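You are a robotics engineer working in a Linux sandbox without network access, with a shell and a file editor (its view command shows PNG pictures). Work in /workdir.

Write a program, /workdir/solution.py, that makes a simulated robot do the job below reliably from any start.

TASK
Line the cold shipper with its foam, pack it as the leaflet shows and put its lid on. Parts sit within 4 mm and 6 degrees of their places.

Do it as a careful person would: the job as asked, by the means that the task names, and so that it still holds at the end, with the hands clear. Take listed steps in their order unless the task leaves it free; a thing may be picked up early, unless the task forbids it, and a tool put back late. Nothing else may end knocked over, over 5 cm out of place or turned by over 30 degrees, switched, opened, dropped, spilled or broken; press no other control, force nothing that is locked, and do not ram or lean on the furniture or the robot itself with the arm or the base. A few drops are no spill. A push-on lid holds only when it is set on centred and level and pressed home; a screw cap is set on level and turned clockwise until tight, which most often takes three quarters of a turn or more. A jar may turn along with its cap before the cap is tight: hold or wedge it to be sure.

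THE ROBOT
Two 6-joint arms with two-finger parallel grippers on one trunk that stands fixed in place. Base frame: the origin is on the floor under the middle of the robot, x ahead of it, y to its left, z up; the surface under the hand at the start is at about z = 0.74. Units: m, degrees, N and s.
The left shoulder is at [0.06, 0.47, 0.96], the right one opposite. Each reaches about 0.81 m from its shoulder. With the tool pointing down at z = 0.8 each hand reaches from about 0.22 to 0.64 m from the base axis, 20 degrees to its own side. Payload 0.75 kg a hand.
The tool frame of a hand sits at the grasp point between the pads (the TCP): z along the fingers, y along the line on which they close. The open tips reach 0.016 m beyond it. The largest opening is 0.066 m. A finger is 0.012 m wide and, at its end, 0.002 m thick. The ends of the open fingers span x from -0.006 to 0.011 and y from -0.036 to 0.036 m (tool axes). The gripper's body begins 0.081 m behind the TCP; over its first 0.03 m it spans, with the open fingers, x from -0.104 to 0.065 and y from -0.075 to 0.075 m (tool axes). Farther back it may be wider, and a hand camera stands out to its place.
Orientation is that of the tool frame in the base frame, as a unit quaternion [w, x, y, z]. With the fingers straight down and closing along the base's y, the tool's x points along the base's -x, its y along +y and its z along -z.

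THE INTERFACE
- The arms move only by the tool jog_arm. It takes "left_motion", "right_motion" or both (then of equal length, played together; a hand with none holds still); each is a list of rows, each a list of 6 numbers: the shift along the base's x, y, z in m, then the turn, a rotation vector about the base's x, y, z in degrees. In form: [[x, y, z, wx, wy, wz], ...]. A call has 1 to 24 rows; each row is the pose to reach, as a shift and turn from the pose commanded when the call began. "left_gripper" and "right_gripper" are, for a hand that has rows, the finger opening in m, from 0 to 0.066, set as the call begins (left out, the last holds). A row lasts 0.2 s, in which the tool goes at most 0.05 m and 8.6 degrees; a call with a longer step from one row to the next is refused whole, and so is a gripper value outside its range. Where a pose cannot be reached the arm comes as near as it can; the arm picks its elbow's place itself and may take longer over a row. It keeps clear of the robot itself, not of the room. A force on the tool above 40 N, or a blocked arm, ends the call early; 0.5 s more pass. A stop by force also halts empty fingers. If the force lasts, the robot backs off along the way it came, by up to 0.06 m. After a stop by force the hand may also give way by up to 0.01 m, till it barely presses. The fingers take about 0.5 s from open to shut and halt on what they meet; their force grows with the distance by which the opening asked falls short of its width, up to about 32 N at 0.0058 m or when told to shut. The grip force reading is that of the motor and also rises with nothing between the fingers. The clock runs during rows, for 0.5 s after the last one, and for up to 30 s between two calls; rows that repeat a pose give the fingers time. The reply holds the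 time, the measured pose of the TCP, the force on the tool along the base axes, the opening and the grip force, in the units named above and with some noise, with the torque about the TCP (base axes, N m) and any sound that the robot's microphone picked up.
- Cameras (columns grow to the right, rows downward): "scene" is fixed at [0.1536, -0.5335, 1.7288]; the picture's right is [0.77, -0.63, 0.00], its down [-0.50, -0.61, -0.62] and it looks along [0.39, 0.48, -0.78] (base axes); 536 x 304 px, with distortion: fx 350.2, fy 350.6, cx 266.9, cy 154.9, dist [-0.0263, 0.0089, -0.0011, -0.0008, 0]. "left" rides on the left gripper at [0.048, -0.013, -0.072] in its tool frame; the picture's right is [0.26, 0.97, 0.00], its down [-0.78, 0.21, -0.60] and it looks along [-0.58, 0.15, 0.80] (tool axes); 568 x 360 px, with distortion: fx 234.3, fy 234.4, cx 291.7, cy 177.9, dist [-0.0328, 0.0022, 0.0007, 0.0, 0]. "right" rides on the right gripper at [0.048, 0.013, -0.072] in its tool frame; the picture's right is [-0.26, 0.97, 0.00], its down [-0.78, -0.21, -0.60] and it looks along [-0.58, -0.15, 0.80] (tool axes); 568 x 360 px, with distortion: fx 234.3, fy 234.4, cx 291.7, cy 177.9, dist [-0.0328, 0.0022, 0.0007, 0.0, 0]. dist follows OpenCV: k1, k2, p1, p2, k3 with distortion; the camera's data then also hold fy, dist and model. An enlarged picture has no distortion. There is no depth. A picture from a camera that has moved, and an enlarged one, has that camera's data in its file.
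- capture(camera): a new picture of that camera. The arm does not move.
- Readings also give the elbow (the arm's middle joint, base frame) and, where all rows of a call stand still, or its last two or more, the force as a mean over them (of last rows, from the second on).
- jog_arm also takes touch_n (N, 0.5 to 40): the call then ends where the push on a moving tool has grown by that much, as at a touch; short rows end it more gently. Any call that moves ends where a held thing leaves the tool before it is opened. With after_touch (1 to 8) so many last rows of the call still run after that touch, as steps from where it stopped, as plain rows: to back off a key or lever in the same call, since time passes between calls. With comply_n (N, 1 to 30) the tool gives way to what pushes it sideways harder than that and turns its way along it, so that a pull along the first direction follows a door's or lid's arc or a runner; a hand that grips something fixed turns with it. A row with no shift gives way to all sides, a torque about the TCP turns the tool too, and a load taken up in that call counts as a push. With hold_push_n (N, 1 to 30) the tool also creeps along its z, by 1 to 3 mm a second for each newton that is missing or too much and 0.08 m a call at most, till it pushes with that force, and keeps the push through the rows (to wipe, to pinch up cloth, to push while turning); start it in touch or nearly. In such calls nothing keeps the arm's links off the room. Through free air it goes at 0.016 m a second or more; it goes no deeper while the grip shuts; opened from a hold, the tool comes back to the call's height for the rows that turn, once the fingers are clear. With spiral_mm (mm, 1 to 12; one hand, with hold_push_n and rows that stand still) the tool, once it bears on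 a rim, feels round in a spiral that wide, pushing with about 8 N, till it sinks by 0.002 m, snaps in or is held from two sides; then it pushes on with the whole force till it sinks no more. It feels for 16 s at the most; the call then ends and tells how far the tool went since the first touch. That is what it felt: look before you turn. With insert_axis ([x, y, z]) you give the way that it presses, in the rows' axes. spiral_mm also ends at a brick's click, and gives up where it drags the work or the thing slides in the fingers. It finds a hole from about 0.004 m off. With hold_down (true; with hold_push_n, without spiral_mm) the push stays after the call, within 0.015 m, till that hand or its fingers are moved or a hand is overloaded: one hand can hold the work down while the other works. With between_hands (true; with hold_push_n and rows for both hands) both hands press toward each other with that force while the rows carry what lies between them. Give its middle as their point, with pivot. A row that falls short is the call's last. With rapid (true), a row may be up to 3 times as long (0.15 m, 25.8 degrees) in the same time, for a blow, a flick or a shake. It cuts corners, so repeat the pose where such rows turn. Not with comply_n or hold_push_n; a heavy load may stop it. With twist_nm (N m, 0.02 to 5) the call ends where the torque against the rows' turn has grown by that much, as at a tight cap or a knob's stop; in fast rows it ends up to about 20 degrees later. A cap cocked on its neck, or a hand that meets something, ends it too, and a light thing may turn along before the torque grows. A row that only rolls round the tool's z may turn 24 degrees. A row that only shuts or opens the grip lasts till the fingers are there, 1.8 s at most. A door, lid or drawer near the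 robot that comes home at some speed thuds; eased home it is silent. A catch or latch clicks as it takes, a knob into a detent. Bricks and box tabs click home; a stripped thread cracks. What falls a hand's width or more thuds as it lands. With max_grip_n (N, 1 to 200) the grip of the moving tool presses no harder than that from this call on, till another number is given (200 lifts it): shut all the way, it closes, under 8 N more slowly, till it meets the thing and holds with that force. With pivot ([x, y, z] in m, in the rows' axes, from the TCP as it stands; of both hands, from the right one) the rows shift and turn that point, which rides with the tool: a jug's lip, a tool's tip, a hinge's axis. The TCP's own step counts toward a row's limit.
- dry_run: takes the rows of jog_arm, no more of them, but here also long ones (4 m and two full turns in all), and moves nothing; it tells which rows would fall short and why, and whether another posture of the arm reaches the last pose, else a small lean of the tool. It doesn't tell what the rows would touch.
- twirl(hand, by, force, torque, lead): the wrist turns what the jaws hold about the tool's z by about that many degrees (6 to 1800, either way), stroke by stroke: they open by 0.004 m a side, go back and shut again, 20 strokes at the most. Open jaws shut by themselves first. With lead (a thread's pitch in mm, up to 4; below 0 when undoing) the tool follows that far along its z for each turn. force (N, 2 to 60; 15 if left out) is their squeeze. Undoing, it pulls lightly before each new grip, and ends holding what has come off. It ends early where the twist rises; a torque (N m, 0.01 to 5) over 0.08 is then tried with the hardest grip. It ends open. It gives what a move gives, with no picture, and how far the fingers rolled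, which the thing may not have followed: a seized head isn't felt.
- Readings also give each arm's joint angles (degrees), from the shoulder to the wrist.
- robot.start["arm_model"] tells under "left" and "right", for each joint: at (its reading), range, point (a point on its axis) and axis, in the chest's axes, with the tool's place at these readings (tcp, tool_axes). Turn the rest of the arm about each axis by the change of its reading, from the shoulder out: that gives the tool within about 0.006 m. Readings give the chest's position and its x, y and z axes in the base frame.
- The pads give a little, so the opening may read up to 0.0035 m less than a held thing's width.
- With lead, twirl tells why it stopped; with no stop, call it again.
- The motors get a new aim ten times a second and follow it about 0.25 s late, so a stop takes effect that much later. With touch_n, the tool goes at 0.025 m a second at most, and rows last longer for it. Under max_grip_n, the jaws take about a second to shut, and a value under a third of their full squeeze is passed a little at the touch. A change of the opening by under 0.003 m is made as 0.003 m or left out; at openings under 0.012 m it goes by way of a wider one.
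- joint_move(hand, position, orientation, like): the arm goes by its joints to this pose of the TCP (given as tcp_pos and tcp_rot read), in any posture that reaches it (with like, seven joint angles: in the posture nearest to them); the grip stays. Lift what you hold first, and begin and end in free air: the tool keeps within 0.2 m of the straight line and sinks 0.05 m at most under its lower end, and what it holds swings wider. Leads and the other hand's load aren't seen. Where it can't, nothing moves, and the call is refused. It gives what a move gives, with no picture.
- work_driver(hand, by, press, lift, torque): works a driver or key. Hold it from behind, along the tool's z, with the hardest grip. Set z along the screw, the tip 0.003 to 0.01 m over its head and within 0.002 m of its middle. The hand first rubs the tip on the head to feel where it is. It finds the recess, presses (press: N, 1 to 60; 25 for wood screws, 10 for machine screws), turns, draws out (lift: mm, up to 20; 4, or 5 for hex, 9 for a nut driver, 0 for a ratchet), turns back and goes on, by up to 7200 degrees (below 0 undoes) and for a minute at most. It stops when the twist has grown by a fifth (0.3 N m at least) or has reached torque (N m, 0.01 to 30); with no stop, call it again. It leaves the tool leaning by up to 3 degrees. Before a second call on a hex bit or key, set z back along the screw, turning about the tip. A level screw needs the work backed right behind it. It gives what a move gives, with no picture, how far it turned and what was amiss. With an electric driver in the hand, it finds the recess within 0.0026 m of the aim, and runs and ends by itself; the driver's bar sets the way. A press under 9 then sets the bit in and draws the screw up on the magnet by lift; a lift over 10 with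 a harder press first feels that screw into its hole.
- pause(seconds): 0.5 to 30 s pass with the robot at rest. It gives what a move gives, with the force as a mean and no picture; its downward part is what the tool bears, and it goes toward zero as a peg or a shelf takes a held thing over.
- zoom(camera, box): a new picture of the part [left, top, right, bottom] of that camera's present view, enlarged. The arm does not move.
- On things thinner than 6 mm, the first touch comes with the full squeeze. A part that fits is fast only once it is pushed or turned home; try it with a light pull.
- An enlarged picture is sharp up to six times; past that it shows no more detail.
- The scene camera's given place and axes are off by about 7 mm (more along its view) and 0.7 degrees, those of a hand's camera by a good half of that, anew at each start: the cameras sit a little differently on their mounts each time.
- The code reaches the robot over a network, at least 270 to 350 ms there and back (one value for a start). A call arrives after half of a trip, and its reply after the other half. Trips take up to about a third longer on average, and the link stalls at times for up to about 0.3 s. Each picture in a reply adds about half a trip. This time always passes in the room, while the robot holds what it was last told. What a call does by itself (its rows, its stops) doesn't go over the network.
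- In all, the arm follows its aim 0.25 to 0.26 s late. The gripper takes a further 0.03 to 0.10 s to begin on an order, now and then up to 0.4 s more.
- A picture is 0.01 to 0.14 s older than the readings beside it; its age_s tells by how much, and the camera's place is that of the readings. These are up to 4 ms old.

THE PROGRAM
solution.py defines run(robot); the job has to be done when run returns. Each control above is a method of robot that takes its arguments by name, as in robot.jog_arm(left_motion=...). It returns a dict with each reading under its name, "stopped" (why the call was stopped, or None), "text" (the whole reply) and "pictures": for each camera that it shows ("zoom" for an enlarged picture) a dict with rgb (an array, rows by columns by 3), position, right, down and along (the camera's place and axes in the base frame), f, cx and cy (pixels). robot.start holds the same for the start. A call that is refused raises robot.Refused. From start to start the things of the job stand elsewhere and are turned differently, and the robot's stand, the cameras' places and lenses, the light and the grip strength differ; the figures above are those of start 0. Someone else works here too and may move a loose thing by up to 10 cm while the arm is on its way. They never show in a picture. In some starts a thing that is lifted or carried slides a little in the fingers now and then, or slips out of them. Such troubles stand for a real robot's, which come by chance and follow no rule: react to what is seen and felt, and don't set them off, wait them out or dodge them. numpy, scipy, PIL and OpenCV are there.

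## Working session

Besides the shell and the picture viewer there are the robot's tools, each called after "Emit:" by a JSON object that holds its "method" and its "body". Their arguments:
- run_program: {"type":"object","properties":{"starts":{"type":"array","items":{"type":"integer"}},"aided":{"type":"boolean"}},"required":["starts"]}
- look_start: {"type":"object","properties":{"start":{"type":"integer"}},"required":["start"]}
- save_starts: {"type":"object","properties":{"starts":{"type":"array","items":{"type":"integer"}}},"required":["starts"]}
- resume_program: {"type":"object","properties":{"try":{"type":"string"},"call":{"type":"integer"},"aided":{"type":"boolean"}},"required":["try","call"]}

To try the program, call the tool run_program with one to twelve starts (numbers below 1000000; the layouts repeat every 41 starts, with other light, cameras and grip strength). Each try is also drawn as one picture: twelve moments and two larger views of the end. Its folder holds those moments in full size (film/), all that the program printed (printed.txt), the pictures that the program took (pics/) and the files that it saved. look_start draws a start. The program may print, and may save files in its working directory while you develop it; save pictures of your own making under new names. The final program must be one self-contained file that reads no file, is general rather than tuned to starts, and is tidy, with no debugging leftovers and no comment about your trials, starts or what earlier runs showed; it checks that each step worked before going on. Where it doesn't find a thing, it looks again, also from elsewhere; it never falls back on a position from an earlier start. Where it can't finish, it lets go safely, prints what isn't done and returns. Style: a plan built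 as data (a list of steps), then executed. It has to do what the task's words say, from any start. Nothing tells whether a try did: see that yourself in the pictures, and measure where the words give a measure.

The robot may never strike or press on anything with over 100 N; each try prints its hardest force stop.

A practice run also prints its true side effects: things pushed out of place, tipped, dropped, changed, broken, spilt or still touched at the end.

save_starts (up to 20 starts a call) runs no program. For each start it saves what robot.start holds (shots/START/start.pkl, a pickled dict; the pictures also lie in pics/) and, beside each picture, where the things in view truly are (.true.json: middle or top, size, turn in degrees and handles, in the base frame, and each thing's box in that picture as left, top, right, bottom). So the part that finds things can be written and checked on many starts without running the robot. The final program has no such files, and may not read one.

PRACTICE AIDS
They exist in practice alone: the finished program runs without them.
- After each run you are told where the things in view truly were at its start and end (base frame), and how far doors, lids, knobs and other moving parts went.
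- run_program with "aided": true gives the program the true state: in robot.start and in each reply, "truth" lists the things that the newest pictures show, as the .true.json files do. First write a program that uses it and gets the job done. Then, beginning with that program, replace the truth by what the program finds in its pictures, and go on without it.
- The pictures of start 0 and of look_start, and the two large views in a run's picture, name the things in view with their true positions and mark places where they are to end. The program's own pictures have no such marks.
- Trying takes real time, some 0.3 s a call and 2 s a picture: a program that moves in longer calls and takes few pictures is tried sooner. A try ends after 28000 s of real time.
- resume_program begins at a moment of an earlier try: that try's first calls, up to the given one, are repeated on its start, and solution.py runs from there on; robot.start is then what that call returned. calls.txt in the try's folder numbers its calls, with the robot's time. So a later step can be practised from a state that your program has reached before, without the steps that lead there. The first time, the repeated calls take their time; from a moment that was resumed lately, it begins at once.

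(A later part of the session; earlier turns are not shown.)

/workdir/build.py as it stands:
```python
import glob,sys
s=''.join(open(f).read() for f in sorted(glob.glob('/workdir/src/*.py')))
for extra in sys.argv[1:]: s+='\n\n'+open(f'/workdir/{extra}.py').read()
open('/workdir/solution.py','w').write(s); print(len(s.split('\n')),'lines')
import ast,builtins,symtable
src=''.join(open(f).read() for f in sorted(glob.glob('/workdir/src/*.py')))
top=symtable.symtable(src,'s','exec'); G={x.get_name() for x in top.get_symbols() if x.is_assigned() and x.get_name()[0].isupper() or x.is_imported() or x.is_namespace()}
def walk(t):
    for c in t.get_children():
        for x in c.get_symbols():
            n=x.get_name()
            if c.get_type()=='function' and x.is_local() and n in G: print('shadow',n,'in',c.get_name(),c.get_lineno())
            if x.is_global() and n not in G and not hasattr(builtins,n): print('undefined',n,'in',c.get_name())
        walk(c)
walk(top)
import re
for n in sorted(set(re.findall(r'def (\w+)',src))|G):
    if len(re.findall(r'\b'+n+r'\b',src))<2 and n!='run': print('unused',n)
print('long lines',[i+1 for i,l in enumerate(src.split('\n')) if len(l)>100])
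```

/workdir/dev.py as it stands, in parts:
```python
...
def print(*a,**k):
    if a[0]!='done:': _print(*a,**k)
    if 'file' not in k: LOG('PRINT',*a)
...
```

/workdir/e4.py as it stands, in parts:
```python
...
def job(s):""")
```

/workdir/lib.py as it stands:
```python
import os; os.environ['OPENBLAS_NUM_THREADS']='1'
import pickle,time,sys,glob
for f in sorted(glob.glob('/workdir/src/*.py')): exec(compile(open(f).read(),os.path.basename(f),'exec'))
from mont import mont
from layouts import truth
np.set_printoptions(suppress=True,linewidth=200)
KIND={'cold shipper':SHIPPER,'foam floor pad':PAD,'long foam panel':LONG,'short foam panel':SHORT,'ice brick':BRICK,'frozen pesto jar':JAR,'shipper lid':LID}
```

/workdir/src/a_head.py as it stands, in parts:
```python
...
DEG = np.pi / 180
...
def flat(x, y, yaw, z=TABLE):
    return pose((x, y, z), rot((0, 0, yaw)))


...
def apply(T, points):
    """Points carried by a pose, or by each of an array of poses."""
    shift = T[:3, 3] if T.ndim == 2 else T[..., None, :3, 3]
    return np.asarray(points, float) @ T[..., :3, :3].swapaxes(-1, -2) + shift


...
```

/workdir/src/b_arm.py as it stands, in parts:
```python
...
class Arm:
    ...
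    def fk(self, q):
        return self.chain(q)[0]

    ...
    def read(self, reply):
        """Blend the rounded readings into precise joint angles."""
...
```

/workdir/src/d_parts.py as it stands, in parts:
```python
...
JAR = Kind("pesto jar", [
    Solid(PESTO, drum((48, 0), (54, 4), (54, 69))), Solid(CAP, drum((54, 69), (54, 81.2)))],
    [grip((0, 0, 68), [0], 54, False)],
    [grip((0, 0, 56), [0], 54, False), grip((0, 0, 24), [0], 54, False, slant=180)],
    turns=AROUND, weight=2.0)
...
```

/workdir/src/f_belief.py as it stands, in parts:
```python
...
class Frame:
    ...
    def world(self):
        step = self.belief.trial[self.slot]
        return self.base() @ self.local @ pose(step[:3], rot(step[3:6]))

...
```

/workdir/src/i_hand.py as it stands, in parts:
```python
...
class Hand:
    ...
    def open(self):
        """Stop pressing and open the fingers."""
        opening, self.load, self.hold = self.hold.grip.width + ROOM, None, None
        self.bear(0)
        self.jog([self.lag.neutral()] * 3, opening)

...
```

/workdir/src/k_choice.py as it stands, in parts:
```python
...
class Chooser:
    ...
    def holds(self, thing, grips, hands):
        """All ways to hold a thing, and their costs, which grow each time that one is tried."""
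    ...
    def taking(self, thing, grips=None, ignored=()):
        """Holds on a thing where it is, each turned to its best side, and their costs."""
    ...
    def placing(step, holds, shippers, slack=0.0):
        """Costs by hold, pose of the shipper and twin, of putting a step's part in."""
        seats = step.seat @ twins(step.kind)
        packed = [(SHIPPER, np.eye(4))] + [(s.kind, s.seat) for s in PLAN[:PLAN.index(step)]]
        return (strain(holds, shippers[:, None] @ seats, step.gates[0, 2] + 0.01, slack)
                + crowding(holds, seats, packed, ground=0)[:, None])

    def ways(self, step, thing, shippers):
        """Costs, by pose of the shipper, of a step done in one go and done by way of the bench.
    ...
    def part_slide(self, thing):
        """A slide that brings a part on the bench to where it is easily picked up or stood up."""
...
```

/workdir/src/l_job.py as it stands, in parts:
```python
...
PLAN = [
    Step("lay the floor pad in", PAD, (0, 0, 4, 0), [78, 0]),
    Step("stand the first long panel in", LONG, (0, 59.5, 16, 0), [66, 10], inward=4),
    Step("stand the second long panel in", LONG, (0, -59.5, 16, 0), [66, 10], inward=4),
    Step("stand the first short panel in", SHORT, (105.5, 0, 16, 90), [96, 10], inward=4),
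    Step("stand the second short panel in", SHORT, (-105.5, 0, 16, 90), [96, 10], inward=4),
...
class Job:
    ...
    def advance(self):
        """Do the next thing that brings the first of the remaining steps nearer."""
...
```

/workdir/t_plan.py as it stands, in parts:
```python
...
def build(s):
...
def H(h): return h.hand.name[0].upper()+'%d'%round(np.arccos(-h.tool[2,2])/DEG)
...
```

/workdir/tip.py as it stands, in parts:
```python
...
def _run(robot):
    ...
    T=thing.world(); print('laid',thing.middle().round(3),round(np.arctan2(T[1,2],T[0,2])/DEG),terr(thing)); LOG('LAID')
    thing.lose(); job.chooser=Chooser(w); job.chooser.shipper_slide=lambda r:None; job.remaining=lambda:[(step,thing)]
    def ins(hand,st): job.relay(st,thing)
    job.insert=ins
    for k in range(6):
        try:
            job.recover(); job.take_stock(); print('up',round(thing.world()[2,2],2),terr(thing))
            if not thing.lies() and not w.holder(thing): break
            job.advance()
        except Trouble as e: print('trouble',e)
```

```bash
cd /workdir && python3 - <<'EOF'
import pickle
m=pickle.load(open('runs/029_start22/moves.pkl','rb'))
print(type(m),len(m)); print(m[-1] if not isinstance(m[-1],dict) else m[-1].keys())
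EOF
tail -12 runs/029_start22/calls.txt | cut -c1-400; grep -n "search" runs/029_start22/log.txt; cat dev.py | head -80
```

```text
<class 'list'> 37
('right', array([ 0.11367963,  0.40317323,  2.0247194 , -0.4206713 ,  1.39457721,
       -0.84820578]), array([ 0.11440365,  0.34048563,  2.01496203, -0.41560149,  1.46053148,
       -0.87836601]), array([ 0.11974667,  0.31652258,  2.00043914, -0.4174481 ,  1.46558145,
       -0.88036755]), array([ 0.11363228,  0.34394169,  2.01268229, -0.41530359,  1.46092063,
       -0.87620183]), True, None, [-0.9, -0.6, -5.4, -0.05, -0.19, 0.0])
91 197.1 s jog_arm
92 198.6 s jog_arm
93 200.8 s jog_arm
94 201.1 s capture
95 203.5 s jog_arm
96 207.0 s jog_arm
97 210.4 s jog_arm
98 211.9 s jog_arm
99 214.8 s jog_arm
100 215.1 s capture
101 215.7 s zoom
102 217.9 s jog_arm
4:[8 17] search cold shipper 3 (0.446 0.052) 0
8:[9 17] search rack 3 (0.532 0.350) -90
12:[10 17] search foam floor pad 3 (0.336 0.248) -92
15:[11 17] search shipper lid 3 (0.539 -0.233) 66
18:[12 17] search ice brick 3 (0.352 -0.207) 5
21:[13 17] search ice brick 3 (0.363 -0.152) -7
26:[14 17] search pesto jar 3 (0.339 -0.457) -27
31:[15 17] search pesto jar 3 (0.377 -0.315) -10
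116:[79 170] search pesto jar 38 (0.320 -0.458) -76
# ---- dev instrumentation
import time,pickle,os,traceback
np.set_printoptions(suppress=True,linewidth=200)
class DEV: truth={}; log=open('log.txt','w',buffering=1); n=0; calls=0; world=None; t0=time.time(); moves=[]; clock=0
def LOG(*a): print('[%d %.0f]'%(DEV.calls,DEV.clock),*a,file=DEV.log)
TN={'cold shipper':SHIPPER,'foam floor pad':PAD,'long foam panel':LONG,'short foam panel':SHORT,'ice brick':BRICK,'frozen pesto jar':JAR,'shipper lid':LID}
U6=np.repeat([MM,DEG],3)
def F(v,n=1): return '('+' '.join('%.*f'%(n,x) for x in np.ravel(v))+')'
def terr(th):
    if not isinstance(th,Thing): return ''
    c=apply(th.world(),(0,0,th.kind.size[2]/2)); ts=[t for t in DEV.truth if TN.get(t['name']) is th.kind and 'centre' in t]
    if not ts: return ''
    t=min(ts,key=lambda t:np.linalg.norm(c-t['centre']))
    return 'err%s yaw %.1f tilt %.1f/%s'%(F((c-t['centre'])/MM),wrap(yaw_of(th.world())-(t['yaw']+90*(th.kind is BRICK))*DEG,2*np.pi/len(th.kind.turns))/DEG*(th.kind is not JAR),np.arccos(min(1,th.world()[2,2]))/DEG,t.get('tilt'))
class Spy:
    def __init__(s,r): s.r=r; s.start=r.start; s.Refused=r.Refused
    def __getattr__(s,n):
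        def f(**kw):
            r=getattr(s.r,n)(**kw); DEV.calls+=1; DEV.clock=r.get('clock',DEV.clock)
            if r.get('truth') and r.get('pictures'): DEV.truth=r['truth']
            ex=[l for l in r['text'].split('\n') if l and not l.startswith(('stops so far','left_','right_','chest','clock','left joints','right joints'))]
            if ex and n not in('capture','zoom') and not ex[0].startswith('The arm went'): LOG('TEXT',n,ex)
            return r
        return f
def patch(cls,name):
    def deco(f):
        old=getattr(cls,name); setattr(cls,name,lambda self,*a,**k:f(old,self,*a,**k))
    return deco
os.makedirs('v',exist_ok=True)
@patch(Picture,'__init__')
def _(old,self,data,camera):
    old(self,data,camera); self.id=DEV.n; DEV.n+=1; self.data=data; self.over=np.array(data['rgb'],np.uint8)
    cv2.imwrite('v/%03d.jpg'%self.id,self.over[...,::-1])
@patch(Fit,'__init__')
def _(old,self,belief,frames,pictures,**k):
    old(self,belief,frames,pictures,**k)
    if frames[0].name=='finger' and self.good() or not self.support: return
    belief.trial=self.trial; e=terr(frames[0]); belief.trial=np.zeros(len(self.trial))
    LOG('  fit',frames[0].name,['%s%d'%(p.camera.name[0],p.id) for p in pictures],'q%.2f w%.2f s%.0f z%.1f'%(self.quality,self.weakest,self.support,self.surprise),'' if self.good() else 'BAD','d'+F(self.trial[frames[0].slot][:6]/U6),'sq%.2f'%(frames[0].squash+self.trial[frames[0].slot][6]) if frames[0].squash else '',e)
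    if len(frames)>1 and frames[0].name!='finger' and self.good():
        ow,bo=self.gather('owner'),self.gather('bold'); mm=np.minimum(self.match/0.5,1)
        ww=np.where(bo,1,.3); LOG('  mem',' '.join('%s:%d/%d'%(f.name[:2],100*np.average(mm[ow==i],weights=ww[ow==i]),ww[ow==i].sum()) for i,f in enumerate(frames) if (ow==i).any()),*['UNSEEN '+f.name for f in self.unseen])
    if not self.good(0.7) and self.support>0 and os.path.exists('/workdir/DUMP'):
        pickle.dump((belief,frames,[(p.data,p.camera) for p in pictures],k),open('v/f%03d_%s.pkl'%(pictures[0].id,frames[0].name.replace(' ','_')),'wb'))
    j=0
    for o in self.outlines:
        m=self.match[j:j+len(o.points)]; j+=len(m); p=o.picture
        for u,mm,b in zip(p.pixels(o.plane),m,o.bold): cv2.circle(p.over,tuple(int(v) for v in u*16),12,((255,255,0) if b else (0,255,255)) if mm>0.25 else (255,0,0),-1,cv2.LINE_AA,4)
        cv2.imwrite('v/%03d.jpg'%p.id,p.over[...,::-1])
@patch(Hand,'glide')
def _(old,self,T,*a,**k):
    q0=self.arm.q; p0=self.tool.world(); m=old(self,T,*a,**k)
    LOG(' glide',self.name[0],F(T[:3,3]/MM,0),'by',F((T-p0)[:3,3]/MM,0),'miss',F(m/U6),'F',F(self.reply[self.name+'_wrist_force'],0),'w%.1f'%(self.arm.width/MM))
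    DEV.moves.append((self.name,q0,self.joints(T),self.arm.ik(self.arm.command,self.arm.q),self.arm.q,k.get('free',True),self.load and self.load.name,self.reply[self.name+'_wrist_force']+self.reply[self.name+'_wrist_torque']))
    return m
@patch(World,'search')
def _(old,self,thing,picture,*a,**k):
    r=old(self,thing,picture,*a,**k); LOG('search',thing.name,picture.id,*((F(r[0][:2,3],3),'%.0f'%(yaw_of(r[0])/DEG)) if r else ('none',))); return r
@patch(World,'__init__')
def _(old,self,r): DEV.world=self; old(self,r)
def rel(world,th):
    """estimated and true pose of a thing in the shipper's frame"""
    B=world.shipper.world(); L=inv(B)@th.world()@pose((0,0,th.kind.size[2]/2)); c=(B@L)[:3,3]
    b=[t for t in DEV.truth if t['name']=='cold shipper' and 'centre' in t]; ts=[t for t in DEV.truth if TN.get(t['name']) is th.kind and 'centre' in t]
    s='est'+F(L[:3,3]/MM)+' yaw %.1f tilt %.1f'%(wrap(yaw_of(L),np.pi/2)/DEG,np.arccos(min(1,L[2,2]))/DEG)
    if b and ts:
        b=b[0]; t=min(ts,key=lambda t:np.linalg.norm(c-t['centre'])); y=yaw_of(B)+wrap(b['yaw']*DEG-yaw_of(B),np.pi)
        s+=' true'+F(apply(inv(flat(*b['centre'][:2],y)),t['centre'])/MM)+' yaw %.0f tilt %s'%(wrap(t['yaw']-b['yaw'],90),t.get('tilt'))
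    return s
@patch(Job,'check_load')
def _(old,self,hand,*p):
    r=old(self,hand,*p); LOG('REL',rel(self.world,hand.load)); return r
@patch(Job,'release')
def _(old,self,hand,spot=None):
    th=hand.load; r=old(self,hand,spot)
    if spot is None: LOG('PLACED',th.name,rel(self.world,th))
    return r
@patch(Job,'grasp')
def _(old,self,thing,hold,**k):
    T=thing.world()@hold.tool
```

View /workdir/runs/029_start22/film.png

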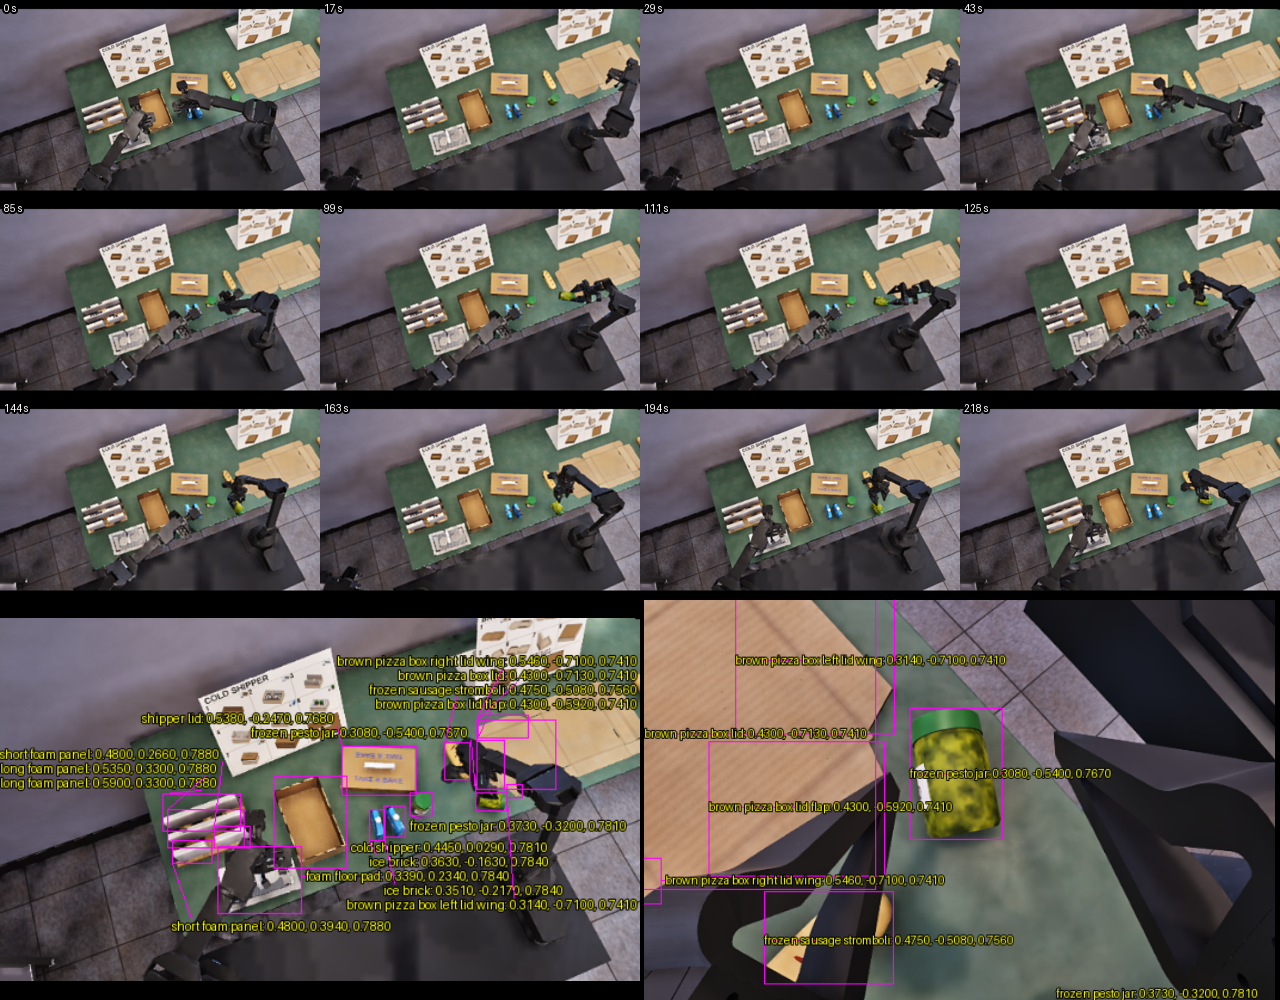

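```bash
cd /workdir && cat > t_22.py <<'EOF'
from t_plan import *
j=build(22); w=j.world; c=j.chooser
th=min([t for t in w.things if t.kind is JAR], key=lambda t:np.hypot(t.world()[0,3]-0.3,t.world()[1,3]+0.46))
m=pickle.load(open('runs/029_start22/moves.pkl','rb'))
for r in m[-5:]:
    T=w.hands[1].arm.fk(r[4]); print(T[:3,3].round(3), (np.arctan2(-T[0,1],T[1,1])/DEG).round(1), T[:3,2].round(2))
for (x,y,yaw) in [(0.287,-0.467,-76),(0.313,-0.537,-31),(0.313,-0.537,-46),(0.313,-0.537,-36),(0.313,-0.537,-26)]:
    th.local=flat(x,y,yaw*DEG)@th.kind.rests[1]
    T=th.world()
    print('cap',np.arctan2(T[1,2],T[0,2])/DEG, apply(T,th.kind.middle))
    hs,cs=c.taking(th); print(' take',cs.min(),H(hs[cs.argmin()]))
    hs2,cs2=c.taking(th,th.kind.tugs); print(' tug',cs2.min())
    print(' ways',np.ravel(c.ways(PLAN[7],th,w.shipper.world()[None])))
    sl=c.part_slide(th)
    if sl: T=sl[2]; print(' slide',np.arctan2(T[1,2],T[0,2])/DEG, apply(T,th.kind.middle))
EOF
python3 t_22.py
```

```text
[ 0.298 -0.465  0.823] 16.3 [-0.69  0.03 -0.72]
[ 0.299 -0.466  0.775] 16.1 [-0.69  0.03 -0.72]
[ 0.324 -0.521  0.776] 60.8 [-0.52 -0.46 -0.72]
[ 0.324 -0.521  0.842] 61.2 [-0.52 -0.46 -0.72]
[ 0.324 -0.521  0.866] 61.1 [-0.52 -0.46 -0.72]
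cap -166.0 [ 0.287 -0.467  0.767]
 take 116.05088535328031 R90
 tug 2.777777777777778
 ways [360.92035406 126.06817987]
 slide -121.0 [ 0.32048346 -0.52197896  0.767     ]
cap -121.0 [ 0.313 -0.537  0.767]
 take 2.951567525951383 R50
 tug 2.777777777777778
 ways [122.50514704  12.96886205]
cap -135.99999999999997 [ 0.313 -0.537  0.767]
 take 4.895843506332113 R62
 tug 2.777777777777778
 ways [124.47270208  14.91313803]
 slide -121.0 [ 0.32129465 -0.54359786  0.767     ]
cap -126.0 [ 0.313 -0.537  0.767]
 take 4.21459809426409 R50
 tug 2.777777777777778
 ways [123.76817761  14.23189262]
cap -116.00000000000001 [ 0.313 -0.537  0.767]
 take 2.9020743723636397 R50
 tug 2.788786389533101
 ways [122.45565389  12.91936889]
```

```bash
cd /workdir && cat src/*.py > /tmp/cur.py; diff /tmp/cur.py runs/029_start22/solution.py | grep -v "^>" | head -30; cat lib.py; sed -n 1,120p src/f_belief.py
```

```text
2017a2018,2143
import os; os.environ['OPENBLAS_NUM_THREADS']='1'
import pickle,time,sys,glob
for f in sorted(glob.glob('/workdir/src/*.py')): exec(compile(open(f).read(),os.path.basename(f),'exec'))
from mont import mont
from layouts import truth
np.set_printoptions(suppress=True,linewidth=200)
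KIND={'cold shipper':SHIPPER,'foam floor pad':PAD,'long foam panel':LONG,'short foam panel':SHORT,'ice brick':BRICK,'frozen pesto jar':JAR,'shipper lid':LID}


# ---------------------------------------------------------------- where everything is

def spread(shift, turn, squash=0.0):
    """Standard deviations of a frame's pose, from millimetres and degrees."""
    return np.r_[np.ones(3) * shift * MM, np.ones(3) * turn * DEG, squash]


def on_bench(shift, turn):
    return spread((shift, shift, 0), (0, 0, turn))


def adjoint(T):
    """Maps a small motion in T's own axes to a twist in the base frame."""
    R = T[:3, :3]
    return np.block([[R, np.cross(T[:3, 3], R.T).T], [np.zeros((3, 3)), R]])


class Frame:
    """Something with an uncertain pose that rides on another frame, or on none."""

    def __init__(self, belief, name, local, doubt, parent=None, solids=(), soft_axis=1):
        self.belief, self.name, self.local, self.parent = belief, name, local, parent
        self.solids, self.soft_axis, self.squash = list(solids), soft_axis, 0.0
        self.slot = belief.extend(doubt)
        belief.frames.append(self)
        self.number = len(belief.frames)

    def base(self):
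        return self.parent.world() if self.parent else np.eye(4)

    def base_twists(self):
        return self.parent.twists() if self.parent else np.zeros((6, len(self.belief.trial)))

    def world(self):
        step = self.belief.trial[self.slot]
        return self.base() @ self.local @ pose(step[:3], rot(step[3:6]))

    def shape(self):
        """The pose together with the squash that foam takes in a grip."""
        scale = np.ones(4)
        scale[self.soft_axis] += self.squash + self.belief.trial[self.slot][6]
        return self.world() * scale

    def twists(self):
        """How each number of the belief's state moves this frame."""
        G = self.base_twists()
        G[:, self.slot][:, :6] += adjoint(self.world())
        return G

    def absorb(self, trial):
        step = trial[self.slot]
        self.local = self.local @ pose(step[:3], rot(step[3:6]))
        self.squash = round(np.clip(self.squash + step[6], -0.7, 0), 4)

    def blur(self, doubt, about=np.eye(4)):
        """Add doubt, along and about the axes of a pose that is given in this frame."""
        root = np.diag(doubt)
        root[:6] = adjoint(about) @ root[:6]
        self.belief.cov[self.slot, self.slot] += root @ root.T

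    def forget(self, keep):
        self.belief.cov[self.slot] *= keep
        self.belief.cov[:, self.slot] *= keep

    def put(self, local, doubt, parent=None, about=np.eye(4)):
        self.local, self.parent, self.squash = local, parent, 0.0
        self.forget(0)
        self.blur(doubt, about)


class Thing(Frame):
    """A thing of the job. It has no solids for as long as its whereabouts are unknown."""

    def __init__(self, belief, name, kind):
        super().__init__(belief, name, np.eye(4), spread(0, 0), soft_axis=kind.soft_axis or 0)
        self.kind, self.lost = kind, False

    def family(self):
        """This thing and all that sits in it."""
        return [self] + [member for frame in self.belief.frames if frame.parent is self
                         for member in frame.family()]

    def show(self, known=True):
        for member in self.family():
            member.solids = member.kind.solids if known else []

    def lose(self):
        self.put(self.world(), spread(0, 0))
        self.show(False)
        self.lost = True

    def points(self):
        return np.concatenate([apply(m.world(), m.kind.points) for m in self.family()])

    def middle(self):
        points = self.points()
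        return (points.min(0) + points.max(0)) / 2

    def lies(self):
        return self.world()[2, 2] < 0.7

    def level(self):
        """A level pose at the middle of this thing, in its own frame."""
        return inv(self.world()) @ pose(self.middle())

    def radius(self):
        return np.linalg.norm(self.points() - self.middle(), axis=1).max()


class Tool(Frame):
    """The true pose of a hand: the arm stands a little askew and its joints are offset."""

    WOBBLE = spread(0.9, 0.3)

    def __init__(self, belief, arm):
        stand = Frame(belief, arm.hand + " stand", pose(arm.shoulder), spread(3, (0.9, 0.6, 0)))
        super().__init__(belief, arm.hand + " hand", np.eye(4), self.WOBBLE, stand, GRIPPER)
        self.arm, self.q, self.offsets = arm, arm.q, np.zeros(6)
```

```bash
cd /workdir && python3 - <<'EOF'
s=open('tip.py').read()
s=s.replace("""            job.advance()
""","""            c=job.chooser; hs,cs=c.taking(thing); print('take',cs.min(),'ways',np.ravel(c.ways(step,thing,w.shipper.world()[None])),thing.world().round(4).tolist(),w.shipper.world().round(4).tolist())
            lt,rl=c.holds(thing,thing.kind.grips,w.hands); print('placing',c.placing(step,lt,w.shipper.world()[None]).min((1,2)).round(), [h.tool.offsets/DEG for h in w.hands])
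            job.advance()
""")
open('tip.py','w').write(s)
EOF
python3 build.py dev tip
```

```text
2146 lines
long lines []
```

Emit:
{"method": "run_program", "body": {"starts": [22], "aided": true}}

```text
start 22: the program ran to its end; ended at 219 s after 99 calls; force stops 0; side effects: none; picture: runs/030_start22/film.png
truly, at the start (base frame, m): cold shipper middle [0.445, 0.029, 0.781], turned 180.0 degrees; foam floor pad middle [0.339, 0.234, 0.784], turned -92.0 degrees; long foam panel middle [0.59, 0.33, 0.788], turned -90.0 degrees; short foam panel middle [0.48, 0.394, 0.788], turned -90.0 degrees; ice brick middle [0.363, -0.163, 0.784], turned -98.0 degrees; frozen pesto jar middle [0.373, -0.32, 0.781], turned -88.0 degrees; long foam panel middle [0.535, 0.33, 0.788], turned -90.0 degrees; short foam panel middle [0.48, 0.266, 0.788], turned -90.0 degrees; ice brick middle [0.351, -0.217, 0.784], turned -86.0 degrees; frozen pesto jar middle [0.334, -0.464, 0.781], turned 87.0 degrees; shipper lid middle [0.538, -0.247, 0.768], turned -114.0 degrees
truly, at the end (base frame, m): cold shipper middle [0.445, 0.029, 0.781], turned 180.0 degrees; foam floor pad middle [0.339, 0.234, 0.784], turned -92.0 degrees; long foam panel middle [0.59, 0.33, 0.788], turned -90.0 degrees; short foam panel middle [0.48, 0.394, 0.788], turned -90.0 degrees; ice brick middle [0.363, -0.163, 0.784], turned -98.0 degrees; frozen pesto jar middle [0.373, -0.32, 0.781], turned -88.0 degrees; long foam panel middle [0.535, 0.33, 0.788], turned -90.0 degrees; short foam panel middle [0.48, 0.266, 0.788], turned -90.0 degrees; ice brick middle [0.351, -0.217, 0.784], turned -86.0 degrees; frozen pesto jar middle [0.322, -0.523, 0.767], turned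 139.0 degrees; shipper lid middle [0.538, -0.247, 0.768], turned -114.0 degrees; frozen sausage stromboli middle [0.475, -0.508, 0.756], turned -87.0 degrees; brown pizza box lid flap middle [0.43, -0.592, 0.741], turned to 0.0 degrees (shut 90.0, open 0.0); brown pizza box left lid wing middle [0.314, -0.71, 0.741], turned to 0.0 degrees (shut 90.0, open 0.0); brown pizza box lid middle [0.43, -0.713, 0.741], turned to -0.0 degrees (shut 90.0, open 0.0); brown pizza box right lid wing middle [0.546, -0.71, 0.741], turned to 0.0 degrees (shut 90.0, open 0.0)
truly, parts that move: brown pizza box lid flap turns from 90 (shut) to 0 (open) degrees: 0 at the start, 0 to 0 on the way, 0 at the end; brown pizza box left lid wing turns from 90 (shut) to 0 (open) degrees: 0 at the start, 0 to 0 on the way, 0 at the end; brown pizza box lid turns from 90 (shut) to 0 (open) degrees: -0 at the start, -0 to -0 on the way, -0 at the end; brown pizza box left back ear turns from 90 (shut) to 0 (open) degrees: 0 at the start, 0 to 0 on the way, 0 at the end; brown pizza box back wall turns from 90 (shut) to 0 (open) degrees: -0 at the start, -0 to -0 on the way, -0 at the end; brown pizza box right lid wing turns from 90 (shut) to 0 (open) degrees: 0 at the start, 0 to 0 on the way, 0 at the end
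 0.767], [0.0, 0.0, 0.0, 1.0]] [[0.9999, -0.011, 0.0, 0.4444], [0.011, 0.9999, -0.0, 0.0349], [-0.0, 0.0, 1.0, 0.74], [0.0, 0.0, 0.0, 1.0]]
placing [106. 105. 108. 112. 113. 119. 123. 227. 226. 288. 110. 109. 212. 117. 114. 119. 124. 228. 230. 291.] [array([ 1.89958587,  0.066759  , -0.14325195, -4.065041  , -0.35890169, -1.74478357]), array([-0.22528998,  1.01169644, -0.39438236, -0.00253716, -1.11189767,  2.76068166])]
trouble no hand can bring the pesto jar to its seat
up 0.0 err(4.7 3.0 0.0) yaw -0.0 tilt 90.0/89
take 3.367510840787453 ways [122.45640326 115.13813299] [[0.721, 0.0, -0.6929, 0.3548], [-0.6929, 0.0, -0.721, -0.4907], [-0.0, 1.0, 0.0, 0.767], [0.0, 0.0, 0.0, 1.0]] [[0.9999, -0.011, 0.0, 0.4444], [0.011, 0.9999, -0.0, 0.0349], [-0.0, 0.0, 1.0, 0.74], [0.0, 0.0, 0.0, 1.0]]
placing [106. 105. 108. 112. 113. 119. 123. 227. 226. 288. 110. 109. 212. 117. 114. 119. 124. 228. 230. 291.] [array([ 1.89958587,  0.066759  , -0.14325195, -4.065041  , -0.35890169, -1.74478357]), array([-0.22528998,  1.01169644, -0.39438236, -0.00253716, -1.11189767,  2.76068166])]
trouble no hand can bring the pesto jar to its seat
up 0.0 err(4.7 3.0 0.0) yaw -0.0 tilt 90.0/89
take 3.367510840787453 ways [122.45640326 115.13813299] [[0.721, 0.0, -0.6929, 0.3548], [-0.6929, 0.0, -0.721, -0.4907], [-0.0, 1.0, 0.0, 0.767], [0.0, 0.0, 0.0, 1.0]] [[0.9999, -0.011, 0.0, 0.4444], [0.011, 0.9999, -0.0, 0.0349], [-0.0, 0.0, 1.0, 0.74], [0.0, 0.0, 0.0, 1.0]]
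placing [106. 105. 108. 112. 113. 119. 123. 227. 226. 288. 110. 109. 212. 117. 114. 119. 124. 228. 230. 291.] [array([ 1.89958587,  0.066759  , -0.14325195, -4.065041  , -0.35890169, -1.74478357]), array([-0.22528998,  1.01169644, -0.39438236, -0.00253716, -1.11189767,  2.76068166])]
trouble no hand can bring the pesto jar to its seat
up 0.0 err(4.7 3.0 0.0) yaw -0.0 tilt 90.0/89
take 3.367510840787453 ways [122.45640326 115.13813299] [[0.721, 0.0, -0.6929, 0.3548], [-0.6929, 0.0, -0.721, -0.4907], [-0.0, 1.0, 0.0, 0.767], [0.0, 0.0, 0.0, 1.0]] [[0.9999, -0.011, 0.0, 0.4444], [0.011, 0.9999, -0.0, 0.0349], [-0.0, 0.0, 1.0, 0.74], [0.0, 0.0, 0.0, 1.0]]
placing [106. 105. 108. 112. 113. 119. 123. 227. 226. 288. 110. 109. 212. 117. 114. 119. 124. 228. 230. 291.] [array([ 1.89958587,  0.066759  , -0.14325195, -4.065041  , -0.35890169, -1.74478357]), array([-0.22528998,  1.01169644, -0.39438236, -0.00253716, -1.11189767,  2.76068166])]
trouble no hand can bring the pesto jar to its seat
calls 99 pics 47 clock 218 real 156 cpu 48
```

```bash
cd /workdir && timeout 560 python3 t_plan.py 2>&1 | cut -c1-230; python3 build.py dev
```

```text
2111 lines
long lines []
```

```bash
cd /workdir && pkill -f t_plan.py; time timeout 500 python3 t_plan.py 0 22 2>&1 | cut -c1-230
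```

```text
0: (0.44 0.05 -7) |SLL10(0.38 0.09 -97)L0 3 |L10 5 |L10 6 |L20 1 |L0 0 |R0>L20 2 |R10>L20 5 |R50>L10 4 |R0>L10 4 |SLR41s-40(0.61 -0.30 -143)R30 2 66s
22: (0.45 0.03 180) |SLL0(0.37 -0.00 180)L20 3 |L30 7 |L10 5 |L10 0 |L30 3 |R0 3 |R30 3 |R0 2 |R10 5 |R20 1 41s
real	1m6.987s
user	1m47.730s
sys	0m0.334s
```

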